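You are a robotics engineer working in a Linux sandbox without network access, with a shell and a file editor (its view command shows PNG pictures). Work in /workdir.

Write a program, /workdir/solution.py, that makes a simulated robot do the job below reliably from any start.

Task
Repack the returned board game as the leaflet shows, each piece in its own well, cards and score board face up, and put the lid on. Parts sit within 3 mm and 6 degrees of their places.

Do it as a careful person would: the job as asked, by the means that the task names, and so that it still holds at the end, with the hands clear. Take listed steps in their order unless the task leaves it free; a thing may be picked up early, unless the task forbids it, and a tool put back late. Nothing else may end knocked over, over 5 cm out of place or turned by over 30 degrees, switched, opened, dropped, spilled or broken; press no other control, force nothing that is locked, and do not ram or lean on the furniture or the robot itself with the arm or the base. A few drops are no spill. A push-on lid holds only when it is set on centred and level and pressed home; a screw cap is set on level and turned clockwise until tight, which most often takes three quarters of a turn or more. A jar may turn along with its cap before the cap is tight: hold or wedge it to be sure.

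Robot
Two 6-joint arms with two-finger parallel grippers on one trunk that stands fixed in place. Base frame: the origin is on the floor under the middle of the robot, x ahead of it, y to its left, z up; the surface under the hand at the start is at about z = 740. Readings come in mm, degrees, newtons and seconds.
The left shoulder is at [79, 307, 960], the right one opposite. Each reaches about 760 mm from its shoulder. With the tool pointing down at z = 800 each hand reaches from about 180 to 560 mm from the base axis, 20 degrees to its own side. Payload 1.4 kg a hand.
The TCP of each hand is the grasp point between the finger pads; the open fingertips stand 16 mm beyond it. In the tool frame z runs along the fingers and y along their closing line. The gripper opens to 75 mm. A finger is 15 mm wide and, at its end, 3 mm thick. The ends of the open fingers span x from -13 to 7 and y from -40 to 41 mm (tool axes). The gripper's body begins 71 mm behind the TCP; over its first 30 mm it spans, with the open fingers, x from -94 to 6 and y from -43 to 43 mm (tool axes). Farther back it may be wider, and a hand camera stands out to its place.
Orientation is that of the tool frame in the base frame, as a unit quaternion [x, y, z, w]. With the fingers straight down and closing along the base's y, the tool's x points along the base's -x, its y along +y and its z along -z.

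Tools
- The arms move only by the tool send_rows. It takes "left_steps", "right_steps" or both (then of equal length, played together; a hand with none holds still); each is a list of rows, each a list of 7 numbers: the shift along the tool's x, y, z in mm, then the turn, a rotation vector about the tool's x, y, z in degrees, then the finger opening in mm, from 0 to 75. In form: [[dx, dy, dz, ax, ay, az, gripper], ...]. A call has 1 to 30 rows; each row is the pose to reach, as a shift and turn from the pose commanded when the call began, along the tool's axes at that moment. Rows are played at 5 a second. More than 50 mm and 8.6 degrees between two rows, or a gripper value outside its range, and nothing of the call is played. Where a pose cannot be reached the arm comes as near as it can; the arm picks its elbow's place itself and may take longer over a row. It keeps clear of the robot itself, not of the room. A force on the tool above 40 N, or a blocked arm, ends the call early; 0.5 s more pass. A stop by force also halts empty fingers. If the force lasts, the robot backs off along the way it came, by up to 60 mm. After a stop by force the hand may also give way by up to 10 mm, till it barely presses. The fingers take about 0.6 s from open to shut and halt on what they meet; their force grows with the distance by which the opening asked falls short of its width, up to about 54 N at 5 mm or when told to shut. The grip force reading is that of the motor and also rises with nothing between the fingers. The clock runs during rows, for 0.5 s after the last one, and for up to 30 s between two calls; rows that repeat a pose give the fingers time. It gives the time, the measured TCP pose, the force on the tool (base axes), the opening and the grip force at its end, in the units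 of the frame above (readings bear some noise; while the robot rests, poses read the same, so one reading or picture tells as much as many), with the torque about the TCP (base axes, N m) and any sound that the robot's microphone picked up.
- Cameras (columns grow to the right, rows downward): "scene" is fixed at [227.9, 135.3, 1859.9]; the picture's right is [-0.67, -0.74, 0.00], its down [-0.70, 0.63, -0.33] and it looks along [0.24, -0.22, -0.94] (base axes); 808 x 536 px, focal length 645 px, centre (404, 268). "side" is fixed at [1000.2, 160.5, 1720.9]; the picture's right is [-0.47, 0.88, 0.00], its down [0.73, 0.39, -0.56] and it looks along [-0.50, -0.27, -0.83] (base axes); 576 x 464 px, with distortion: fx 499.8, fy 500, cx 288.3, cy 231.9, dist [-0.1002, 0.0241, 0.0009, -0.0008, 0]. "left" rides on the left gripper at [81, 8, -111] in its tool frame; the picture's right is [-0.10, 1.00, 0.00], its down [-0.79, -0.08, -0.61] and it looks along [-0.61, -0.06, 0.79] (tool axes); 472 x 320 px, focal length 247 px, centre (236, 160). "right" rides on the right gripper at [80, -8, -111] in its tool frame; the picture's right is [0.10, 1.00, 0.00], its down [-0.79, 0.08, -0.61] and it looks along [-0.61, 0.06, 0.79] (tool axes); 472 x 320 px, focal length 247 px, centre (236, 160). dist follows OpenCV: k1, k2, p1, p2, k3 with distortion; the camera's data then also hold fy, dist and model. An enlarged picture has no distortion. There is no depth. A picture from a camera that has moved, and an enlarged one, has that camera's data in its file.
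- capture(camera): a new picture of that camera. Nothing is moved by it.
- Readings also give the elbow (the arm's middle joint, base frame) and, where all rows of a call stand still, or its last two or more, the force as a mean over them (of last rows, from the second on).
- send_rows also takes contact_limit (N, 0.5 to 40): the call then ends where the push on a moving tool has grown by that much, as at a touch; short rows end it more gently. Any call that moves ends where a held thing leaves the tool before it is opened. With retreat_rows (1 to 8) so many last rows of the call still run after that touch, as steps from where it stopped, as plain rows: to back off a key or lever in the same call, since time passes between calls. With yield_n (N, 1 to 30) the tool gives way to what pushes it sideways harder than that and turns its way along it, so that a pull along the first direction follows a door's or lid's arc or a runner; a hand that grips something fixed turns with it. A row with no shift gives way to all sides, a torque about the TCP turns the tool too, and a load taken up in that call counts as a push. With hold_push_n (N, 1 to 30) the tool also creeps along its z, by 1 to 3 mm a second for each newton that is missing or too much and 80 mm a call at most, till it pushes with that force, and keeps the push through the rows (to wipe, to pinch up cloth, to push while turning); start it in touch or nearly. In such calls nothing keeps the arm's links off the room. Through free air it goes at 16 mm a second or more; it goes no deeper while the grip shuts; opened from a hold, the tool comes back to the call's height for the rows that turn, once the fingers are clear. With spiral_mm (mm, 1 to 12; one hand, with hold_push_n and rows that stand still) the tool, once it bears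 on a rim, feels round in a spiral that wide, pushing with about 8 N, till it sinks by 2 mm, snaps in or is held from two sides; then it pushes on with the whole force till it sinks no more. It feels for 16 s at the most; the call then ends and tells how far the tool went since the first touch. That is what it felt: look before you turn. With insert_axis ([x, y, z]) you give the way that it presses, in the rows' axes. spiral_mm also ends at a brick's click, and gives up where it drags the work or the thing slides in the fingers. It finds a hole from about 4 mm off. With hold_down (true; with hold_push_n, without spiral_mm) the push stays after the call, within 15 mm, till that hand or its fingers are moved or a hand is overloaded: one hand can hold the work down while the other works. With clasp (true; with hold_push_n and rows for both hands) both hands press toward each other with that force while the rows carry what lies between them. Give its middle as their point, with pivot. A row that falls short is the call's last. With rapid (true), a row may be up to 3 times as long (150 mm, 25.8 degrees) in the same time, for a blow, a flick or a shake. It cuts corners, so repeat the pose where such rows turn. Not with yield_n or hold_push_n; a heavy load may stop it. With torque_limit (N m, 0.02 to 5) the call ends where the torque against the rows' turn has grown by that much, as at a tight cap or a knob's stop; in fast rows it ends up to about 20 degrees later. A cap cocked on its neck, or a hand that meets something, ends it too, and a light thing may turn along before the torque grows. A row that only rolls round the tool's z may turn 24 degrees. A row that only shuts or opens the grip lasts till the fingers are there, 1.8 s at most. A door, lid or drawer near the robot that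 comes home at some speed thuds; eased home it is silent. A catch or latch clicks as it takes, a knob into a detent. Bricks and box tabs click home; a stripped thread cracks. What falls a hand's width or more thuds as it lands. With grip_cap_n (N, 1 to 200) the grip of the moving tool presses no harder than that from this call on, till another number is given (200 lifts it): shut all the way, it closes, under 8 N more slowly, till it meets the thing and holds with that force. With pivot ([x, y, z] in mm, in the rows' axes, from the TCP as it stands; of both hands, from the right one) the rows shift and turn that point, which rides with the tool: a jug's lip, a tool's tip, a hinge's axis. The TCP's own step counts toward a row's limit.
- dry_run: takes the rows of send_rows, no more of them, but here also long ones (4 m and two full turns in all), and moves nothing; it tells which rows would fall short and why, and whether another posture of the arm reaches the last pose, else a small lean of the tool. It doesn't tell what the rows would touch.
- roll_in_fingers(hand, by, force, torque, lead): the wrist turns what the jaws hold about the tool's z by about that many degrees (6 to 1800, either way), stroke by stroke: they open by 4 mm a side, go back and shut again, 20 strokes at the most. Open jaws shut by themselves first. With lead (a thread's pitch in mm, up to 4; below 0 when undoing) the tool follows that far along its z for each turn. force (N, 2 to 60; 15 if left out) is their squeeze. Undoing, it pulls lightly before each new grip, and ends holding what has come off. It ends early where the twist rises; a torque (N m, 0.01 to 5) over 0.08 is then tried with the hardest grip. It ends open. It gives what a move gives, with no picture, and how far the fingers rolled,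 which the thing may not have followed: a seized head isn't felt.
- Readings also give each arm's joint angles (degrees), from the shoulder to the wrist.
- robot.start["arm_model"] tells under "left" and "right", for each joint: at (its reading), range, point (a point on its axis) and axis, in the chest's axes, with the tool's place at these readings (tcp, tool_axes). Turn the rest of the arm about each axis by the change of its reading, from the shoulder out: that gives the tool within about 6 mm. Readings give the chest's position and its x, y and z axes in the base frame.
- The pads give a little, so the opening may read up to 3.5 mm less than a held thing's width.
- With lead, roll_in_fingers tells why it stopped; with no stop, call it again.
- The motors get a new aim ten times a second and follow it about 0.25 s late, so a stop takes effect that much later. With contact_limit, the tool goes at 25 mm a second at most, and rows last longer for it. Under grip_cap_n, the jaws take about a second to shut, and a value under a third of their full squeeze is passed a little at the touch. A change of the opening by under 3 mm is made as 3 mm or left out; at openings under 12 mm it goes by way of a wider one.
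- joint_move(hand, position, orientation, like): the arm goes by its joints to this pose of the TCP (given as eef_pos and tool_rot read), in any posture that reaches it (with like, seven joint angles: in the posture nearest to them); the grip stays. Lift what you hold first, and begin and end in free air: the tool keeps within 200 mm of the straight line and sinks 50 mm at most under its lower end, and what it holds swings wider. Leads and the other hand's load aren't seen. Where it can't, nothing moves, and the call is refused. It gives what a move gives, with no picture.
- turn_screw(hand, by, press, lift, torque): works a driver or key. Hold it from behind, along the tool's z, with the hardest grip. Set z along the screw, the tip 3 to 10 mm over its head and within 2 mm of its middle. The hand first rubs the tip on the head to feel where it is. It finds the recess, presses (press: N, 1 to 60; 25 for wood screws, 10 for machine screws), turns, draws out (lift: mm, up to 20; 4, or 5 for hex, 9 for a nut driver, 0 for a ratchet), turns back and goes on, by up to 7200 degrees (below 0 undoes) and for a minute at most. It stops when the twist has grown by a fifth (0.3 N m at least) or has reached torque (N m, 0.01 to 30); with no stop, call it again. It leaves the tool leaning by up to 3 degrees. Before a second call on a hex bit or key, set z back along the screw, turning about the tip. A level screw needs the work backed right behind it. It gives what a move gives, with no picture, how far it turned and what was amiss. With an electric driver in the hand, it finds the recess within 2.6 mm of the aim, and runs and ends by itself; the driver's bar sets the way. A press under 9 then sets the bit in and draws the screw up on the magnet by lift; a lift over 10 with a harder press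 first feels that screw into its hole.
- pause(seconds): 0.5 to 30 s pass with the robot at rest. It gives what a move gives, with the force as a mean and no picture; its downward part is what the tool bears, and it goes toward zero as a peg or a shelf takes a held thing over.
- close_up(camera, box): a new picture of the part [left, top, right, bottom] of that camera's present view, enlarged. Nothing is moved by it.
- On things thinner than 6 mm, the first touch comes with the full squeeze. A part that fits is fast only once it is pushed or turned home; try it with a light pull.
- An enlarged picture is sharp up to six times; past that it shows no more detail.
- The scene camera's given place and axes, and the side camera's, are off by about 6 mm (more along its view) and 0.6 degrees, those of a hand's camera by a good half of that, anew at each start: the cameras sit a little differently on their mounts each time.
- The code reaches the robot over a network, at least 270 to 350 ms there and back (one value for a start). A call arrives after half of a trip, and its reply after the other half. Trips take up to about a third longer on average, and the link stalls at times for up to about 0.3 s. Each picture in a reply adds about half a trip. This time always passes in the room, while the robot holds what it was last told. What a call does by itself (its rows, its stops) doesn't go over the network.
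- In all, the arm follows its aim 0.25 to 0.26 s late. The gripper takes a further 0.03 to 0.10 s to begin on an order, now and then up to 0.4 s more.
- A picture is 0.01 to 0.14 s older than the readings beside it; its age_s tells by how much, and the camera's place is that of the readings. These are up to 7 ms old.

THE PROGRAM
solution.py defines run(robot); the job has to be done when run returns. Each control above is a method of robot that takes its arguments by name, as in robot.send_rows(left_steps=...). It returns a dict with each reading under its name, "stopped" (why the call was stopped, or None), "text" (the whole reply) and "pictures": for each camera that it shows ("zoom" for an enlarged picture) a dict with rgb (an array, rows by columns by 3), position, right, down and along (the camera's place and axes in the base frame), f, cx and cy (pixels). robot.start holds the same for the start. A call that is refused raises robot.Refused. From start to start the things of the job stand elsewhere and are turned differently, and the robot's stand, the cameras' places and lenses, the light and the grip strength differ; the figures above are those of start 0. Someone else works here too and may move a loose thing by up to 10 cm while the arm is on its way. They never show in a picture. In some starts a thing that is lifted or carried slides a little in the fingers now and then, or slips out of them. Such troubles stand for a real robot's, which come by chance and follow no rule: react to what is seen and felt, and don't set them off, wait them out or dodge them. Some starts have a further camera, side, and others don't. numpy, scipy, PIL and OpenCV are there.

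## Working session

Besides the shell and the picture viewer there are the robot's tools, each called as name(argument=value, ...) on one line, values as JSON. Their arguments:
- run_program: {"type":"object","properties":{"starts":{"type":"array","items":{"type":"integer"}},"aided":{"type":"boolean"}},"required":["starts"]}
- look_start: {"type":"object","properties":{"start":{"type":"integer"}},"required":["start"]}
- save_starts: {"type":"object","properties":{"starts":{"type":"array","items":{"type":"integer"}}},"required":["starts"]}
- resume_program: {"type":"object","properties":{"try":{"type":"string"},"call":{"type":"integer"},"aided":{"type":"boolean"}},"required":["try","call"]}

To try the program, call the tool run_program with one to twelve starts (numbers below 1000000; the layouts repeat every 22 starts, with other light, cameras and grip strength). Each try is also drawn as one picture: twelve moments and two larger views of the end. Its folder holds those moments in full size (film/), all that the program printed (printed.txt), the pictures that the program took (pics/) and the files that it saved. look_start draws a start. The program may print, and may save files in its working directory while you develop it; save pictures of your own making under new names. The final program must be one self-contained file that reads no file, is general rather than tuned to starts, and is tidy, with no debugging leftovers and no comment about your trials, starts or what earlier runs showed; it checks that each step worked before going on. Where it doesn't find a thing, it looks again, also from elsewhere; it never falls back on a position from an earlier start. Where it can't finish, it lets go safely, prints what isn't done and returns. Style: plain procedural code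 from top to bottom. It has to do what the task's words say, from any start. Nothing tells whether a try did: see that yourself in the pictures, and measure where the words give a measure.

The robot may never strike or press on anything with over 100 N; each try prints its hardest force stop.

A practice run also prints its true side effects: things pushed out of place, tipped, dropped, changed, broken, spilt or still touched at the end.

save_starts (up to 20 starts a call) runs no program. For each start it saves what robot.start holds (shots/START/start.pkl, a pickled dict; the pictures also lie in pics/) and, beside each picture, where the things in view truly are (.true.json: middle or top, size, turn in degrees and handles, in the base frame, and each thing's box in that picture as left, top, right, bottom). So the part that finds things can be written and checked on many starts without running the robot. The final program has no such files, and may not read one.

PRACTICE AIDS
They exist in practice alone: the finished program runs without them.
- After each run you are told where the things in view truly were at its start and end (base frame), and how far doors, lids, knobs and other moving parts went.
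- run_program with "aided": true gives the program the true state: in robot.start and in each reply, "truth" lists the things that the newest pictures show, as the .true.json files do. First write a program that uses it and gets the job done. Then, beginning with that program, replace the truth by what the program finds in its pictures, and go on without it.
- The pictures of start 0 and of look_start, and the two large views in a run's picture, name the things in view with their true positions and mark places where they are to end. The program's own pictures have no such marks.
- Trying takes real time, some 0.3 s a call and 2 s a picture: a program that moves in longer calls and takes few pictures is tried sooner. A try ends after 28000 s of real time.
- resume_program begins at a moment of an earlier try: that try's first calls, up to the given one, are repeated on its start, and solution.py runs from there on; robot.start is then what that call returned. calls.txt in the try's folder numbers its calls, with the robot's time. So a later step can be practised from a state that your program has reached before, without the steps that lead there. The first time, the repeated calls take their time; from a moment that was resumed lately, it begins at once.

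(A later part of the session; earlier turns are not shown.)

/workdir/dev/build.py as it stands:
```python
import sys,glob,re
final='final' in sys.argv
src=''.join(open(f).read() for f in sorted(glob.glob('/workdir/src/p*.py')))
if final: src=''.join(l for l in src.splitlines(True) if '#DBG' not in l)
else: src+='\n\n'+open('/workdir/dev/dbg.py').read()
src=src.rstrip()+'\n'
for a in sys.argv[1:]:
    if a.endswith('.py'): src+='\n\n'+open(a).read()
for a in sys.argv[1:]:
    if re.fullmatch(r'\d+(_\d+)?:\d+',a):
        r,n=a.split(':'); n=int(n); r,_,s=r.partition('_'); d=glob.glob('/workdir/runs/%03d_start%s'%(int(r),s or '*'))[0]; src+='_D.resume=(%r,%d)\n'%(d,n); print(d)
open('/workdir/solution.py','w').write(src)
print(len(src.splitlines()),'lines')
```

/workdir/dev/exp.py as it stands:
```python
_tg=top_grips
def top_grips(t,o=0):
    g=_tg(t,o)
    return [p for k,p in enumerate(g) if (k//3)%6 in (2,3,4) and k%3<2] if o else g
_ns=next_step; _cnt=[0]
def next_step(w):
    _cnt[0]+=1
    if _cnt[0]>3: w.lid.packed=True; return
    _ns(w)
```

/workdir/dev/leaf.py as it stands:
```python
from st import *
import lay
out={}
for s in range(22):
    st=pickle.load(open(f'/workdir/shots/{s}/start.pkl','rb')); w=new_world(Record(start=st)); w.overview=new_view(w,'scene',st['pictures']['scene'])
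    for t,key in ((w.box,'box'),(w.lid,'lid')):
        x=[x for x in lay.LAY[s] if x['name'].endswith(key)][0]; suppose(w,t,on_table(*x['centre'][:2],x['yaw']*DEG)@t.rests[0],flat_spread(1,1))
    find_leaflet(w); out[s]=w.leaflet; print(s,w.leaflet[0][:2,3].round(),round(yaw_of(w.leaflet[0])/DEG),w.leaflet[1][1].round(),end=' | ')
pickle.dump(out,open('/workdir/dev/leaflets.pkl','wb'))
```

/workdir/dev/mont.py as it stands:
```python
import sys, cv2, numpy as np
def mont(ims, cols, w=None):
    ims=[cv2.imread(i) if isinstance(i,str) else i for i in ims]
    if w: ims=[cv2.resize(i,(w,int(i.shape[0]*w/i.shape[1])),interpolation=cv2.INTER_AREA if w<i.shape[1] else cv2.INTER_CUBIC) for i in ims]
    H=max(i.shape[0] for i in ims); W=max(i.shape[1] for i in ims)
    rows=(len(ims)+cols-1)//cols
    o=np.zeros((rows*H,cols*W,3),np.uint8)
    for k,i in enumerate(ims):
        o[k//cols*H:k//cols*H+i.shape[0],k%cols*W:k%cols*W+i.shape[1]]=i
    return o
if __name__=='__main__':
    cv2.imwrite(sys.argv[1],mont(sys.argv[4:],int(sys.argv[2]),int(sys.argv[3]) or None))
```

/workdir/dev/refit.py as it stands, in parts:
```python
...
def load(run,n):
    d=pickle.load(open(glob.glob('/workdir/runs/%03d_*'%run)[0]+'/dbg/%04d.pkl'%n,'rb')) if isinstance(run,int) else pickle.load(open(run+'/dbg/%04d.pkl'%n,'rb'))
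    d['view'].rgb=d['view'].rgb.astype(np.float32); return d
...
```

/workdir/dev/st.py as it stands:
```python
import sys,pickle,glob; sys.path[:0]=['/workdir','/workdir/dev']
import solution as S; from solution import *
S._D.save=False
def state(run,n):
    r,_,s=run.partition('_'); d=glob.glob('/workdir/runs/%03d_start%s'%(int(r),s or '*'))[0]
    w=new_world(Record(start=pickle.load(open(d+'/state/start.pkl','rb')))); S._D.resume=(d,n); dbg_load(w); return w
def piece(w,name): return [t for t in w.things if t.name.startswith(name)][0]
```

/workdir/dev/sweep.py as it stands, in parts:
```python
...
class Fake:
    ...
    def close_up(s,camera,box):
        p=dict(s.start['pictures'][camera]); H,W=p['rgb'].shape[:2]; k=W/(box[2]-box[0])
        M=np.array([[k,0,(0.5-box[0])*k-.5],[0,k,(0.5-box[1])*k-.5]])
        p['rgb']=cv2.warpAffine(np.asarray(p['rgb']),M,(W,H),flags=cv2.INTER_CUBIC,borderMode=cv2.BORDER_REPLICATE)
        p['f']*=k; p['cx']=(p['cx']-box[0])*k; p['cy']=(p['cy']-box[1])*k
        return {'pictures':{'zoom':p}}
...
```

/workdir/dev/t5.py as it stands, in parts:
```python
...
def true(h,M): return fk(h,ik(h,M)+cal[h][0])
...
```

run_program(starts=[201,204,213,214,215,216,217,218,219,220,221,222])

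```text
start 201: the program ran to its end; ended at 960 s after 589 calls; force stops 0; side effects: none; picture: runs/093_start201/film.png
truly, at the start (base frame, mm): blue game box middle [338.0, -15.0, 764.0], turned -162.0 degrees; game pawn middle [341.0, 225.0, 756.0], turned 65.0 degrees; game pawn middle [588.0, 23.0, 756.0], turned -6.0 degrees; game pawn middle [435.0, 197.0, 756.0], turned 122.0 degrees; game pawn middle [492.0, 369.0, 756.0], turned 156.0 degrees; game die middle [558.0, 286.0, 749.0], turned 107.0 degrees; game die middle [482.0, 274.0, 749.0], turned 56.0 degrees; sand timer middle [291.0, 355.0, 775.0], turned -19.0 degrees; token tub middle [614.0, 321.0, 753.0], turned 31.0 degrees; card pack middle [656.0, 28.0, 749.0], turned 31.0 degrees; card pack middle [502.0, 445.0, 749.0], turned -164.0 degrees; score board middle [278.0, -187.0, 746.0], turned 172.0 degrees; picture lid middle [571.0, -168.0, 756.0], turned -87.0 degrees
truly, at the end (base frame, mm): blue game box middle [311.0, -8.0, 764.0], turned -91.0 degrees; game pawn middle [269.0, 79.0, 761.0], turned 124.0 degrees; game pawn middle [268.0, 47.0, 761.0], turned -65.0 degrees; game pawn middle [268.0, 17.0, 761.0], turned 63.0 degrees; game pawn middle [267.0, -14.0, 761.0], turned 94.0 degrees; game die middle [259.0, -88.0, 762.0], turned -1.0 degrees; game die middle [260.0, -53.0, 762.0], turned -1.0 degrees; sand timer middle [293.0, -69.0, 761.0], turned 179.0 degrees; token tub middle [341.0, -84.0, 759.0], turned -44.0 degrees; card pack middle [344.0, 56.0, 763.0], turned 89.0 degrees; card pack middle [343.0, -22.0, 763.0], turned 89.0 degrees; score board middle [342.0, -8.0, 778.0], turned -91.0 degrees; picture lid middle [312.0, -7.0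, 774.0], turned -91.0 degrees
The game is packed and its lid is on.

start 204: the program ran to its end; ended at 1253 s after 734 calls; force stops 0; side effects: none; picture: runs/093_start204/film.png
truly, at the start (base frame, mm): blue game box middle [372.0, -287.0, 764.0], turned -81.0 degrees; game pawn middle [362.0, -111.0, 756.0], turned -17.0 degrees; game pawn middle [521.0, 123.0, 756.0], turned 120.0 degrees; game pawn middle [503.0, 59.0, 756.0], turned -139.0 degrees; game pawn middle [691.0, 314.0, 756.0], turned 8.0 degrees; game die middle [452.0, 58.0, 749.0], turned 158.0 degrees; game die middle [414.0, 156.0, 749.0], turned 163.0 degrees; sand timer middle [279.0, 95.0, 775.0], turned 60.0 degrees; token tub middle [653.0, -84.0, 753.0], turned 166.0 degrees; card pack middle [540.0, -43.0, 749.0], turned 20.0 degrees; card pack middle [662.0, 228.0, 749.0], turned 80.0 degrees; score board middle [474.0, -488.0, 746.0], turned 175.0 degrees; picture lid middle [716.0, -501.0, 756.0], turned 61.0 degrees
truly, at the end (base frame, mm): blue game box middle [313.0, -47.0, 764.0], turned 89.0 degrees; game pawn middle [354.0, -133.0, 761.0], turned 116.0 degrees; game pawn middle [354.0, -102.0, 761.0], turned -136.0 degrees; game pawn middle [355.0, -70.0, 761.0], turned -169.0 degrees; game pawn middle [356.0, -39.0, 761.0], turned -104.0 degrees; sand timer middle [330.0, 15.0, 761.0], turned -1.0 degrees; token tub middle [280.0, 31.0, 759.0], turned -167.0 degrees; card pack middle [279.0, -110.0, 763.0], turned 89.0 degrees; card pack middle [280.0, -32.0, 763.0], turned 90.0 degrees; score board middle [280.0, -46.0, 778.0], turned 89.0 degrees; picture lid middle [313.0, -47.0, 774.0], turned 89.0 degrees
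The game is packed and its lid is on.

start 213: the program ran to its end; ended at 1067 s after 625 calls; force stops 0; side effects: none; picture: runs/093_start213/film.png
truly, at the start (base frame, mm): blue game box middle [426.0, 55.0, 764.0], turned 19.0 degrees; game pawn middle [627.0, 378.0, 756.0], turned -77.0 degrees; game pawn middle [688.0, 9.0, 756.0], turned 32.0 degrees; game pawn middle [550.0, 433.0, 756.0], turned -61.0 degrees; game pawn middle [533.0, 495.0, 756.0], turned -56.0 degrees; game die middle [420.0, 500.0, 749.0], turned 168.0 degrees; game die middle [494.0, 234.0, 749.0], turned 2.0 degrees; sand timer middle [577.0, 326.0, 775.0], turned -13.0 degrees; token tub middle [372.0, 233.0, 753.0], turned -123.0 degrees; card pack middle [569.0, 212.0, 749.0], turned -85.0 degrees; card pack middle [489.0, 363.0, 749.0], turned 55.0 degrees; score board middle [436.0, -229.0, 746.0], turned -95.0 degrees; picture lid middle [600.0, -311.0, 756.0], turned 91.0 degrees
truly, at the end (base frame, mm): blue game box middle [314.0, 0.0, 764.0], turned 90.0 degrees; game pawn middle [357.0, -86.0, 761.0], turned -77.0 degrees; game pawn middle [357.0, -53.0, 761.0], turned -74.0 degrees; game pawn middle [358.0, -22.0, 761.0], turned -165.0 degrees; game pawn middle [357.0, 8.0, 761.0], turned 80.0 degrees; game die middle [363.0, 83.0, 762.0], turned 90.0 degrees; game die middle [364.0, 47.0, 762.0], turned 0.0 degrees; sand timer middle [331.0, 61.0, 761.0], turned 0.0 degrees; token tub middle [281.0, 79.0, 759.0], turned 163.0 degrees; card pack middle [282.0, -64.0, 763.0], turned -90.0 degrees; card pack middle [282.0, 14.0, 763.0], turned -90.0 degrees; score board middle [281.0, -1.0, 778.0], turned 90.0 degrees; picture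 lid middle [315.0, 0.0, 774.0], turned 90.0 degrees
The game is packed and its lid is on.

start 214: the program ran to its end; ended at 1124 s after 673 calls; force stops 0; side effects: none; picture: runs/093_start214/film.png
truly, at the start (base frame, mm): blue game box middle [450.0, -35.0, 764.0], turned -144.0 degrees; game pawn middle [664.0, 83.0, 756.0], turned 70.0 degrees; game pawn middle [414.0, -206.0, 756.0], turned 125.0 degrees; game pawn middle [262.0, 66.0, 756.0], turned -75.0 degrees; game pawn middle [483.0, 129.0, 756.0], turned -15.0 degrees; game die middle [641.0, -65.0, 749.0], turned 82.0 degrees; game die middle [753.0, 172.0, 749.0], turned 48.0 degrees; sand timer middle [640.0, 377.0, 775.0], turned -120.0 degrees; token tub middle [411.0, 186.0, 753.0], turned -132.0 degrees; card pack middle [477.0, 349.0, 749.0], turned 139.0 degrees; card pack middle [572.0, 203.0, 749.0], turned -31.0 degrees; score board middle [430.0, -398.0, 746.0], turned 92.0 degrees; picture lid middle [576.0, -357.0, 756.0], turned -102.0 degrees
truly, at the end (base frame, mm): blue game box middle [310.0, -3.0, 764.0], turned -90.0 degrees; game pawn middle [266.0, 83.0, 761.0], turned -93.0 degrees; game pawn middle [266.0, 50.0, 761.0], turned -160.0 degrees; game pawn middle [266.0, 21.0, 761.0], turned -149.0 degrees; game pawn middle [266.0, -10.0, 761.0], turned -148.0 degrees; game die middle [260.0, -86.0, 762.0], turned 90.0 degrees; game die middle [259.0, -49.0, 762.0], turned 89.0 degrees; sand timer middle [292.0, -65.0, 761.0], turned 0.0 degrees; token tub middle [341.0, -81.0, 759.0], turned 49.0 degrees; card pack middle [343.0, 61.0, 763.0], turned 90.0 degrees; card pack middle [342.0, -17.0, 763.0], turned -90.0 degrees; score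 board middle [341.0, -3.0, 778.0], turned -90.0 degrees; picture lid middle [311.0, -3.0, 774.0], turned -90.0 degrees
The game is packed and its lid is on.

start 215: the program ran to its end; ended at 1218 s after 731 calls; force stops 0; side effects: none; picture: runs/093_start215/film.png
truly, at the start (base frame, mm): blue game box middle [367.0, -106.0, 764.0], turned -176.0 degrees; game pawn middle [371.0, 91.0, 756.0], turned 12.0 degrees; game pawn middle [485.0, 182.0, 756.0], turned -90.0 degrees; game pawn middle [510.0, 400.0, 756.0], turned 33.0 degrees; game pawn middle [688.0, 314.0, 756.0], turned 107.0 degrees; game die middle [581.0, 435.0, 749.0], turned -102.0 degrees; game die middle [417.0, 312.0, 749.0], turned 108.0 degrees; sand timer middle [347.0, 47.0, 775.0], turned 155.0 degrees; token tub middle [547.0, 64.0, 753.0], turned -79.0 degrees; card pack middle [629.0, -71.0, 749.0], turned 77.0 degrees; card pack middle [639.0, 141.0, 749.0], turned 46.0 degrees; score board middle [607.0, -209.0, 746.0], turned -17.0 degrees; picture lid middle [589.0, -393.0, 756.0], turned -165.0 degrees
truly, at the end (base frame, mm): blue game box middle [307.0, -45.0, 764.0], turned -90.0 degrees; game pawn middle [264.0, 41.0, 761.0], turned -137.0 degrees; game pawn middle [264.0, 10.0, 761.0], turned 166.0 degrees; game pawn middle [264.0, -21.0, 761.0], turned -131.0 degrees; game pawn middle [263.0, -53.0, 761.0], turned 64.0 degrees; game die middle [257.0, -91.0, 762.0], turned -1.0 degrees; game die middle [257.0, -127.0, 762.0], turned 89.0 degrees; sand timer middle [289.0, -106.0, 761.0], turned 0.0 degrees; token tub middle [337.0, -122.0, 759.0], turned -154.0 degrees; card pack middle [339.0, 19.0, 763.0], turned -90.0 degrees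; card pack middle [338.0, -59.0, 763.0], turned 90.0 degrees; score board middle [338.0, -46.0, 778.0], turned -90.0 degrees; picture lid middle [308.0, -45.0, 774.0], turned -90.0 degrees
Trouble: the purple card pack is not where it was.
The game is packed and its lid is on.

start 216: the program ran to its end; ended at 923 s after 582 calls; force stops 0; side effects: none; picture: runs/093_start216/film.png
truly, at the start (base frame, mm): blue game box middle [413.0, -58.0, 764.0], turned 11.0 degrees; game pawn middle [515.0, 106.0, 756.0], turned 36.0 degrees; game pawn middle [640.0, 43.0, 756.0], turned -170.0 degrees; game pawn middle [314.0, 286.0, 756.0], turned 8.0 degrees; game pawn middle [531.0, 294.0, 756.0], turned 124.0 degrees; game die middle [387.0, 75.0, 749.0], turned 54.0 degrees; game die middle [575.0, 147.0, 749.0], turned 41.0 degrees; sand timer middle [479.0, 172.0, 775.0], turned -115.0 degrees; token tub middle [491.0, 374.0, 753.0], turned -122.0 degrees; card pack middle [389.0, 201.0, 749.0], turned -171.0 degrees; card pack middle [653.0, 287.0, 749.0], turned 153.0 degrees; score board middle [364.0, -389.0, 746.0], turned 157.0 degrees; picture lid middle [572.0, -299.0, 756.0], turned -86.0 degrees
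truly, at the end (base frame, mm): blue game box middle [320.0, -88.0, 764.0], turned -88.0 degrees; game pawn middle [274.0, -3.0, 761.0], turned -83.0 degrees; game pawn middle [275.0, -34.0, 761.0], turned 116.0 degrees; game pawn middle [276.0, -65.0, 761.0], turned -49.0 degrees; game pawn middle [276.0, -96.0, 761.0], turned -24.0 degrees; game die middle [271.0, -171.0, 762.0], turned -89.0 degrees; game die middle [271.0, -135.0, 762.0], turned -88.0 degrees; sand timer middle [304.0, -151.0, 761.0], turned 1.0 degrees; token tub middle [353.0, -164.0, 759.0], turned 166.0 degrees; card pack middle [350.0, -23.0, 763.0], turned 92.0 degrees; card pack middle [352.0, -102.0, 763.0], turned 92.0 degrees; score board middle [351.0, -87.0, 778.0], turned -88.0 degrees; picture lid middle [320.0, -88.0, 774.0], turned -88.0 degrees
The game is packed and its lid is on.

start 217: the program ran to its end; ended at 999 s after 583 calls; force stops 0; side effects: none; picture: runs/093_start217/film.png
truly, at the start (base frame, mm): blue game box middle [339.0, -118.0, 764.0], turned -173.0 degrees; game pawn middle [448.0, 172.0, 756.0], turned -150.0 degrees; game pawn middle [597.0, 327.0, 756.0], turned -147.0 degrees; game pawn middle [444.0, 124.0, 756.0], turned 117.0 degrees; game pawn middle [396.0, 225.0, 756.0], turned 13.0 degrees; game die middle [548.0, 208.0, 749.0], turned 66.0 degrees; game die middle [376.0, 41.0, 749.0], turned 79.0 degrees; sand timer middle [533.0, 57.0, 775.0], turned 150.0 degrees; token tub middle [510.0, -24.0, 753.0], turned -28.0 degrees; card pack middle [607.0, 10.0, 749.0], turned 171.0 degrees; card pack middle [599.0, -144.0, 749.0], turned -172.0 degrees; score board middle [519.0, -262.0, 746.0], turned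 -171.0 degrees; picture lid middle [652.0, -454.0, 756.0], turned -85.0 degrees
truly, at the end (base frame, mm): blue game box middle [314.0, 0.0, 764.0], turned -90.0 degrees; game pawn middle [271.0, 85.0, 761.0], turned 90.0 degrees; game pawn middle [269.0, 55.0, 761.0], turned 138.0 degrees; game pawn middle [269.0, 24.0, 761.0], turned 43.0 degrees; game pawn middle [270.0, -7.0, 761.0], turned -47.0 degrees; game die middle [263.0, -82.0, 762.0], turned 180.0 degrees; game die middle [264.0, -46.0, 762.0], turned 1.0 degrees; sand timer middle [297.0, -61.0, 761.0], turned 179.0 degrees; token tub middle [345.0, -79.0, 759.0], turned 135.0 degrees; card pack middle [346.0, 64.0, 763.0], turned 90.0 degrees; card pack middle [345.0, -15.0, 763.0], turned -90.0 degrees; score board middle [344.0, 0.0, 778.0], turned -90.0 degrees; picture lid middle [314.0, 0.0, 774.0], turned -90.0 degrees
The game is packed and its lid is on.

start 218: the program ran to its end; ended at 1186 s after 702 calls; force stops 0; side effects: none; picture: runs/093_start218/film.png
truly, at the start (base frame, mm): blue game box middle [497.0, -126.0, 764.0], turned -97.0 degrees; game pawn middle [543.0, 265.0, 756.0], turned 65.0 degrees; game pawn middle [359.0, -109.0, 756.0], turned -5.0 degrees; game pawn middle [550.0, 44.0, 756.0], turned -62.0 degrees; game pawn middle [664.0, -131.0, 756.0], turned -86.0 degrees; game die middle [432.0, 60.0, 749.0], turned -1.0 degrees; game die middle [362.0, -2.0, 749.0], turned -43.0 degrees; sand timer middle [581.0, 162.0, 775.0], turned 119.0 degrees; token tub middle [672.0, -77.0, 753.0], turned 64.0 degrees; card pack middle [482.0, 131.0, 749.0], turned 116.0 degrees; card pack middle [476.0, 330.0, 749.0], turned -108.0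 degrees; score board middle [347.0, -256.0, 746.0], turned 80.0 degrees; picture lid middle [606.0, -475.0, 756.0], turned -90.0 degrees
truly, at the end (base frame, mm): blue game box middle [311.0, -4.0, 764.0], turned -89.0 degrees; game pawn middle [267.0, 49.0, 761.0], turned 69.0 degrees; game pawn middle [268.0, 18.0, 761.0], turned 102.0 degrees; game pawn middle [267.0, -13.0, 761.0], turned -11.0 degrees; game die middle [262.0, -86.0, 762.0], turned 90.0 degrees; game die middle [262.0, -51.0, 762.0], turned -180.0 degrees; sand timer middle [294.0, -66.0, 761.0], turned -179.0 degrees; token tub middle [344.0, -83.0, 759.0], turned -57.0 degrees; card pack middle [342.0, 60.0, 763.0], turned 91.0 degrees; card pack middle [343.0, -17.0, 763.0], turned 91.0 degrees; score board middle [341.0, -5.0, 778.0], turned -89.0 degrees; picture lid middle [312.0, -3.0, 774.0], turned -89.0 degrees
The game is packed and its lid is on.

start 219: the program ran to its end; ended at 1162 s after 682 calls; force stops 0; side effects: none; picture: runs/093_start219/film.png
truly, at the start (base frame, mm): blue game box middle [612.0, -71.0, 764.0], turned 108.0 degrees; game pawn middle [563.0, 271.0, 756.0], turned -51.0 degrees; game pawn middle [342.0, 260.0, 756.0], turned -71.0 degrees; game pawn middle [571.0, 193.0, 756.0], turned -146.0 degrees; game pawn middle [428.0, -125.0, 756.0], turned -143.0 degrees; game die middle [523.0, 240.0, 749.0], turned -137.0 degrees; game die middle [422.0, 60.0, 749.0], turned 156.0 degrees; sand timer middle [631.0, 289.0, 775.0], turned -141.0 degrees; token tub middle [514.0, 332.0, 753.0], turned -103.0 degrees; card pack middle [713.0, 303.0, 749.0], turned 139.0 degrees; card pack middle [543.0, 432.0, 749.0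], turned 86.0 degrees; score board middle [309.0, -149.0, 746.0], turned 77.0 degrees; picture lid middle [571.0, -397.0, 756.0], turned -85.0 degrees
truly, at the end (base frame, mm): blue game box middle [319.0, -6.0, 764.0], turned -89.0 degrees; game pawn middle [274.0, 78.0, 761.0], turned 126.0 degrees; game pawn middle [275.0, 48.0, 761.0], turned -129.0 degrees; game pawn middle [276.0, 17.0, 761.0], turned -56.0 degrees; game pawn middle [275.0, -15.0, 761.0], turned -69.0 degrees; game die middle [270.0, -88.0, 762.0], turned -179.0 degrees; game die middle [270.0, -53.0, 762.0], turned -180.0 degrees; sand timer middle [304.0, -68.0, 761.0], turned 1.0 degrees; token tub middle [352.0, -82.0, 759.0], turned -102.0 degrees; card pack middle [350.0, 58.0, 763.0], turned 91.0 degrees; card pack middle [351.0, -20.0, 763.0], turned 90.0 degrees; score board middle [350.0, -5.0, 778.0], turned -89.0 degrees; picture lid middle [320.0, -6.0, 774.0], turned -89.0 degrees
Trouble: the second die is not where it was.
The game is packed and its lid is on.

start 220: the program ran to its end; ended at 1162 s after 685 calls; force stops 0; side effects: none; picture: runs/093_start220/film.png
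truly, at the start (base frame, mm): blue game box middle [520.0, -90.0, 764.0], turned -90.0 degrees; game pawn middle [540.0, 180.0, 756.0], turned 149.0 degrees; game pawn middle [454.0, 135.0, 756.0], turned -132.0 degrees; game pawn middle [630.0, 105.0, 756.0], turned -15.0 degrees; game pawn middle [590.0, 267.0, 756.0], turned -69.0 degrees; game die middle [345.0, -62.0, 749.0], turned 5.0 degrees; game die middle [477.0, -233.0, 749.0], turned -30.0 degrees; sand timer middle [536.0, 254.0, 775.0], turned -60.0 degrees; token tub middle [538.0, 127.0, 753.0], turned 75.0 degrees; card pack middle [653.0, -49.0, 749.0], turned 141.0 degrees; card pack middle [455.0, 295.0, 749.0], turned 108.0 degrees; score board middle [288.0, -284.0, 746.0], turned -58.0 degrees; picture lid middle [549.0, -427.0, 756.0], turned 106.0 degrees
truly, at the end (base frame, mm): blue game box middle [308.0, -3.0, 764.0], turned 92.0 degrees; game pawn middle [354.0, -86.0, 761.0], turned 165.0 degrees; game pawn middle [353.0, -55.0, 761.0], turned -130.0 degrees; game pawn middle [351.0, -24.0, 761.0], turned -114.0 degrees; game pawn middle [350.0, 7.0, 761.0], turned -21.0 degrees; game die middle [355.0, 45.0, 762.0], turned -87.0 degrees; game die middle [354.0, 81.0, 762.0], turned -87.0 degrees; sand timer middle [322.0, 60.0, 761.0], turned -178.0 degrees; token tub middle [273.0, 75.0, 759.0], turned -103.0 degrees; card pack middle [278.0, -68.0, 763.0], turned 92.0 degrees; score board middle [275.0, -5.0, 778.0], turned 92.0 degrees; picture lid middle [309.0, -2.0, 774.0], turned 92.0 degrees
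Trouble: the red pawn is not where it was.
The game is packed and its lid is on.

start 221: the program ran to its end; ended at 1230 s after 703 calls; force stops 0; side effects: none; picture: runs/093_start221/film.png
truly, at the start (base frame, mm): blue game box middle [589.0, -67.0, 764.0], turned 178.0 degrees; game pawn middle [493.0, 323.0, 756.0], turned -146.0 degrees; game pawn middle [466.0, 66.0, 756.0], turned -167.0 degrees; game pawn middle [551.0, 192.0, 756.0], turned -96.0 degrees; game pawn middle [425.0, 7.0, 756.0], turned 152.0 degrees; game die middle [361.0, -154.0, 749.0], turned -4.0 degrees; game die middle [425.0, -74.0, 749.0], turned -136.0 degrees; sand timer middle [475.0, 167.0, 775.0], turned -161.0 degrees; token tub middle [577.0, 66.0, 753.0], turned 150.0 degrees; card pack middle [542.0, 437.0, 749.0], turned -44.0 degrees; card pack middle [428.0, 227.0, 749.0], turned -173.0 degrees; score board middle [455.0, -331.0, 746.0], turned 73.0 degrees; picture lid middle [681.0, -441.0, 756.0], turned -60.0 degrees
truly, at the end (base frame, mm): blue game box middle [321.0, -3.0, 764.0], turned -91.0 degrees; game pawn middle [278.0, 84.0, 761.0], turned -102.0 degrees; game pawn middle [279.0, 53.0, 761.0], turned 60.0 degrees; game pawn middle [277.0, 22.0, 761.0], turned -23.0 degrees; game pawn middle [277.0, -10.0, 761.0], turned 17.0 degrees; game die middle [270.0, -49.0, 762.0], turned -1.0 degrees; game die middle [271.0, -85.0, 762.0], turned -91.0 degrees; sand timer middle [303.0, -65.0, 761.0], turned -1.0 degrees; token tub middle [353.0, -82.0, 759.0], turned -32.0 degrees; card pack middle [354.0, 60.0, 763.0], turned -91.0 degrees; card pack middle [352.0, -18.0, 763.0], turned 89.0 degrees; score board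 middle [352.0, -5.0, 778.0], turned -91.0 degrees; picture lid middle [322.0, -3.0, 774.0], turned -90.0 degrees
The game is packed and its lid is on.

start 222: the program ran to its end; ended at 1104 s after 645 calls; force stops 0; side effects: none; picture: runs/093_start222/film.png
truly, at the start (base frame, mm): blue game box middle [590.0, -19.0, 764.0], turned 9.0 degrees; game pawn middle [365.0, -33.0, 756.0], turned -90.0 degrees; game pawn middle [364.0, 92.0, 756.0], turned -20.0 degrees; game pawn middle [487.0, 165.0, 756.0], turned -88.0 degrees; game pawn middle [548.0, 345.0, 756.0], turned -122.0 degrees; game die middle [366.0, 153.0, 749.0], turned 139.0 degrees; game die middle [601.0, 190.0, 749.0], turned -24.0 degrees; sand timer middle [640.0, 142.0, 775.0], turned 146.0 degrees; token tub middle [403.0, -158.0, 753.0], turned 50.0 degrees; card pack middle [585.0, 291.0, 749.0], turned -2.0 degrees; card pack middle [283.0, 330.0, 749.0], turned 130.0 degrees; score board middle [360.0, -309.0, 746.0], turned 92.0 degrees; picture lid middle [577.0, -255.0, 756.0], turned -77.0 degrees
truly, at the end (base frame, mm): blue game box middle [317.0, 2.0, 764.0], turned -88.0 degrees; game pawn middle [271.0, 86.0, 761.0], turned -14.0 degrees; game pawn middle [271.0, 55.0, 761.0], turned -71.0 degrees; game pawn middle [272.0, 24.0, 761.0], turned 124.0 degrees; game pawn middle [273.0, -7.0, 761.0], turned -45.0 degrees; game die middle [269.0, -45.0, 762.0], turned 92.0 degrees; game die middle [270.0, -82.0, 762.0], turned -178.0 degrees; sand timer middle [302.0, -61.0, 761.0], turned 2.0 degrees; token tub middle [352.0, -75.0, 759.0], turned 172.0 degrees; card pack middle [345.0, 68.0, 763.0], turned -88.0 degrees; card pack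 middle [349.0, -12.0, 763.0], turned 92.0 degrees; score board middle [348.0, 3.0, 778.0], turned -87.0 degrees; picture lid middle [318.0, 1.0, 774.0], turned -88.0 degrees
Trouble: the red pawn is not where it was.
The game is packed and its lid is on.
```

```bash
cd /workdir; ls v | head -50; ls runs/000* -d 2>/dev/null; ls start0/pics; python - <<'E'
import json,glob
f=sorted(glob.glob('shots/0/pics/*scene*true.json')+glob.glob('shots/0/*true.json'))
print(f)
d=json.load(open(f[0]))
print(json.dumps(d)[:2500])
E
for s in 215 219 220 222; do grep -n -B3 "TROUBLE" runs/093_start$s/log.txt | cut -c1-150; done
```

```text
a.png
b.png
b1.png
b2.png
b3.png
c.png
r138.png
r139.png
r148.png
r65.png
r69.png
000_left.json
000_left.png
000_right.json
000_right.png
000_scene.json
000_scene.png
000_side.json
000_side.png
['shots/0/pics/000_scene.true.json']
{"time_s": 0.0, "things": [{"name": "blue game box", "centre": [520.0, -90.0, 764.0], "size": [220.0, 150.0, 48.0], "yaw": -90.0, "tilt": 0, "foot_top_z": [740.0, 788.0], "box": [313, 209, 464, 355]}, {"name": "game pawn", "centre": [540.0, 180.0, 756.0], "size": [18.0, 18.0, 32.0], "yaw": 149.0, "tilt": 0, "foot_top_z": [740.0, 772.0], "box": [258, 369, 270, 381]}, {"name": "game pawn", "centre": [454.0, 135.0, 756.0], "size": [18.0, 18.0, 32.0], "yaw": -132.0, "tilt": 0, "foot_top_z": [740.0, 772.0], "box": [310, 389, 322, 400]}, {"name": "game pawn", "centre": [630.0, 105.0, 756.0], "size": [18.0, 18.0, 32.0], "yaw": -15.0, "tilt": 0, "foot_top_z": [740.0, 772.0], "box": [260, 303, 272, 315]}, {"name": "game pawn", "centre": [590.0, 267.0, 756.0], "size": [18.0, 18.0, 32.0], "yaw": -69.0, "tilt": 0, "foot_top_z": [740.0, 772.0], "box": [198, 381, 212, 393]}, {"name": "game die", "centre": [345.0, -62.0, 749.0], "size": [18.0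, 18.0, 18.0], "yaw": 5.0, "tilt": 0, "foot_top_z": [740.0, 758.0], "box": [437, 358, 451, 373]}, {"name": "game die", "centre": [477.0, -233.0, 749.0], "size": [18.0, 18.0, 18.0], "yaw": -30.0, "tilt": 0, "foot_top_z": [740.0, 758.0], "box": [457, 244, 469, 257]}, {"name": "sand timer", "centre": [536.0, 254.0, 775.0], "size": [22.0, 22.0, 70.0], "yaw": -60.0, "tilt": 0, "foot_top_z": [740.0, 810.0], "box": [214, 394, 238, 413]}, {"name": "token tub", "centre": [538.0, 127.0, 753.0], "size": [36.0, 36.0, 26.0], "yaw": 75.0, "tilt": 0, "foot_top_z": [740.0, 766.0], "box": [277, 343, 300, 366]}, {"name": "card pack", "centre": [653.0, -49.0, 749.0], "size": [66.0, 45.0, 18.0], "yaw": 141.0, "tilt": 0, "foot_top_z": [740.0, 758.0], "box": [312, 228, 338, 265]}, {"name": "card pack", "centre": [455.0, 295.0, 749.0], "size": [66.0, 45.0, 18.0], "yaw": 108.0, "tilt": 0, "foot_top_z": [740.0, 758.0], "box": [216, 435, 263, 485]}, {"name": "score board", "centre": [288.0, -284.0, 746.0], "size": [200.0, 50.0, 12.0], "yaw": -58.0, "tilt": 0, "foot_top_z": [740.0, 752.0], "box": [531, 252, 581, 364]}, {"name": "picture lid", "centre": [549.0, -427.0, 756.0], "size": [226.0, 156.0, 32.0], "yaw": 106.0, "tilt": 0, "foot_top_z": [740.0, 772.0], "box": [445, 95, 547, 229]}]}
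199-  fit 80 left purple card pack f747 n122 share 0.13 step [ 9.9  -4.04  3.41] [-0.18 -0.45  2.02] chi 3.4 REJECT
200-  again purple card pack [0.69, 0.41] [0.25, 0.23, 0.13]
201-  fit 81 left purple card pack f747 n118 share 0.25 step [ 49.98 -49.76  -0.89] [0.04 0.17 0.69] chi 2.6 REJECT
202:TROUBLE the purple card pack is not where it was t=316/205
429-  fit 177 left second die f1243 n241 share 0.00 step [-0.52  0.99 -0.04] [ 0.    0.01 -0.14] chi 0.3 REJECT
430-  again second die [0.0, 0.0] [0.0]
431-  fit 178 left second die f1243 n239 share 0.00 step [ 0.35 -0.06  0.01] [-0.   -0.    0.29] chi 0.1 REJECT
432:TROUBLE the second die is not where it was t=664/393
490-  fit 215 left red pawn f1277 n139 share 0.00 step [0. 0. 0.] [ 0.  0. -0.] chi 0.0 REJECT
491-  again red pawn [0.1, 0.1] [0.0]
492-  fit 216 left red pawn f1277 n139 share 0.00 step [0. 0. 0.] [ 0.  0. -0.] chi 0.0 REJECT
493:TROUBLE the red pawn is not where it was t=717/409
144-  fit 57 left red pawn f1222 n139 share 0.00 step [0. 0. 0.] [ 0.  0. -0.] chi 0.0 REJECT
145-  again red pawn [0.03, 0.03] [0.0]
146-  fit 58 left red pawn f1222 n139 share 0.00 step [0. 0. 0.] [ 0.  0. -0.] chi 0.0 REJECT
147:TROUBLE the red pawn is not where it was t=181/140
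```

```bash
cd /workdir; cat > dev/y.py <<'E'
def run(robot):
    import cv2
    for k,b in enumerate([(270,0,420,100),(410,0,560,100),(270,40,420,140),(410,40,560,140)]):
        p=robot.close_up(camera='scene',box=list(b))['pictures']['zoom']
        cv2.imwrite('leaf%d.png'%k,p['rgb'][...,::-1])
E
cp solution.py /tmp/solution_dev.py; ls runs | head -30; find runs -maxdepth 2 -name "leaf*" | head; grep -rn "leaf" dev/exp.py dev/leaf.py | head -5
```

```text
003_start4
004_start4
005_start1
005_start2
005_start6
006_start1
007_start18
007_start9
008_start18
009_start18
010_start18
011_start18
012_start18
013_start18
014_start18
015_start18
016_start0
016_start11
017_start11
018_start11
019_start11
020_start0
021_start0
022_start0
023_start0
024_start0
024_start18
025_start0
026_start7
027_start0
runs/056_start24/leafs.png
runs/056_start24/leaf1.png
runs/056_start24/leaf0.png
dev/leaf.py:8:    find_leaflet(w); out[s]=w.leaflet; print(s,w.leaflet[0][:2,3].round(),round(yaw_of(w.leaflet[0])/DEG),w.leaflet[1][1].round(),end=' | ')
dev/leaf.py:9:pickle.dump(out,open('/workdir/dev/leaflets.pkl','wb'))
```

look_start(start=204)

```text
clock: 0.0
left_eef_pos: [297.9, 395.4, 961.9]
left_tool_rot: [-0.004, 1.0, 0.003, -0.004]
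left_wrist_force: [1.0, 0.7, -0.1]
left_moment: [0.01, -0.02, -0.02]
left_gripper_width: 74.9
left_finger_force: 0.0
left_joint angles: [-18.4, 6.1, 0.0, 102.3, 71.9, 90.5, -17.9]
left_elbow: [105.8, 315.1, 1222.0]
right_eef_pos: [308.9, -246.9, 962.7]
right_tool_rot: [-0.005, 1.0, 0.003, 0.003]
right_wrist_force: [-0.5, -0.5, -0.4]
right_moment: [0.0, 0.02, -0.01]
right_gripper_width: 74.9
right_finger_force: 0.0
right_joint angles: [10.1, 5.4, 0.0, 102.9, 71.4, 89.6, 9.6]
right_elbow: [103.9, -292.1, 1222.9]
chest position: [-0.1, -0.0, 960.0]
chest axes: [[1.0, 0.0004, 0.0], [-0.0004, 1.0, 0.0], [0.0, 0.0, 1.0]]
pictures: runs/094_start204/pics/000_scene.png, runs/094_start204/pics/000_right.png, runs/094_start204/pics/000_left.png, runs/094_start204/pics/000_side.png
```

View /workdir/runs/094_start204/pics/000_scene.png

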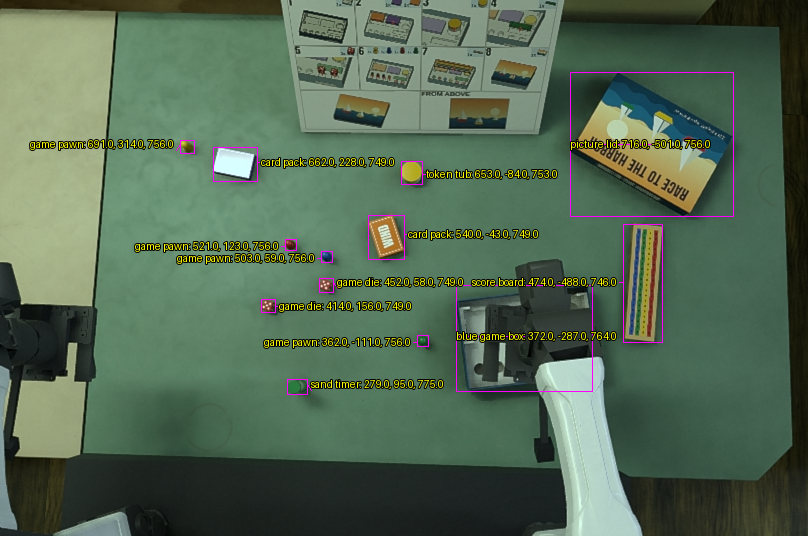

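```bash
cd /workdir; cp dev/y.py solution.py
```

```text
(no output)
```

run_program(starts=[204])

```text
start 204: the program ran to its end; ended at 2 s after 4 calls; force stops 0; side effects: none; picture: runs/095_start204/film.png
truly, at the start (base frame, mm): blue game box middle [372.0, -287.0, 764.0], turned -81.0 degrees; game pawn middle [362.0, -111.0, 756.0], turned -17.0 degrees; game pawn middle [521.0, 123.0, 756.0], turned 120.0 degrees; game pawn middle [503.0, 59.0, 756.0], turned -139.0 degrees; game pawn middle [691.0, 314.0, 756.0], turned 8.0 degrees; game die middle [452.0, 58.0, 749.0], turned 158.0 degrees; game die middle [414.0, 156.0, 749.0], turned 163.0 degrees; sand timer middle [279.0, 95.0, 775.0], turned 60.0 degrees; token tub middle [653.0, -84.0, 753.0], turned 166.0 degrees; card pack middle [540.0, -43.0, 749.0], turned 20.0 degrees; card pack middle [662.0, 228.0, 749.0], turned 80.0 degrees; score board middle [474.0, -488.0, 746.0], turned 175.0 degrees; picture lid middle [716.0, -501.0, 756.0], turned 61.0 degrees
truly, at the end (base frame, mm): blue game box middle [372.0, -287.0, 764.0], turned -81.0 degrees; game pawn middle [362.0, -111.0, 756.0], turned -17.0 degrees; game pawn middle [521.0, 123.0, 756.0], turned 120.0 degrees; game pawn middle [503.0, 59.0, 756.0], turned -139.0 degrees; game pawn middle [691.0, 314.0, 756.0], turned 8.0 degrees; game die middle [452.0, 58.0, 749.0], turned 158.0 degrees; game die middle [414.0, 156.0, 749.0], turned 163.0 degrees; sand timer middle [279.0, 95.0, 775.0], turned 60.0 degrees; token tub middle [653.0, -84.0, 753.0], turned 166.0 degrees; card pack middle [540.0, -43.0, 749.0], turned 20.0 degrees; card pack middle [662.0, 228.0, 749.0], turned 80.0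 degrees; score board middle [474.0, -488.0, 746.0], turned 175.0 degrees; picture lid middle [716.0, -501.0, 756.0], turned 61.0 degrees
```

```bash
cd /workdir; python dev/build.py; python dev/mont.py v/a.png 2 808 runs/095_start204/leaf0.png runs/095_start204/leaf1.png runs/095_start204/leaf2.png runs/095_start204/leaf3.png
```

```text
2755 lines
```

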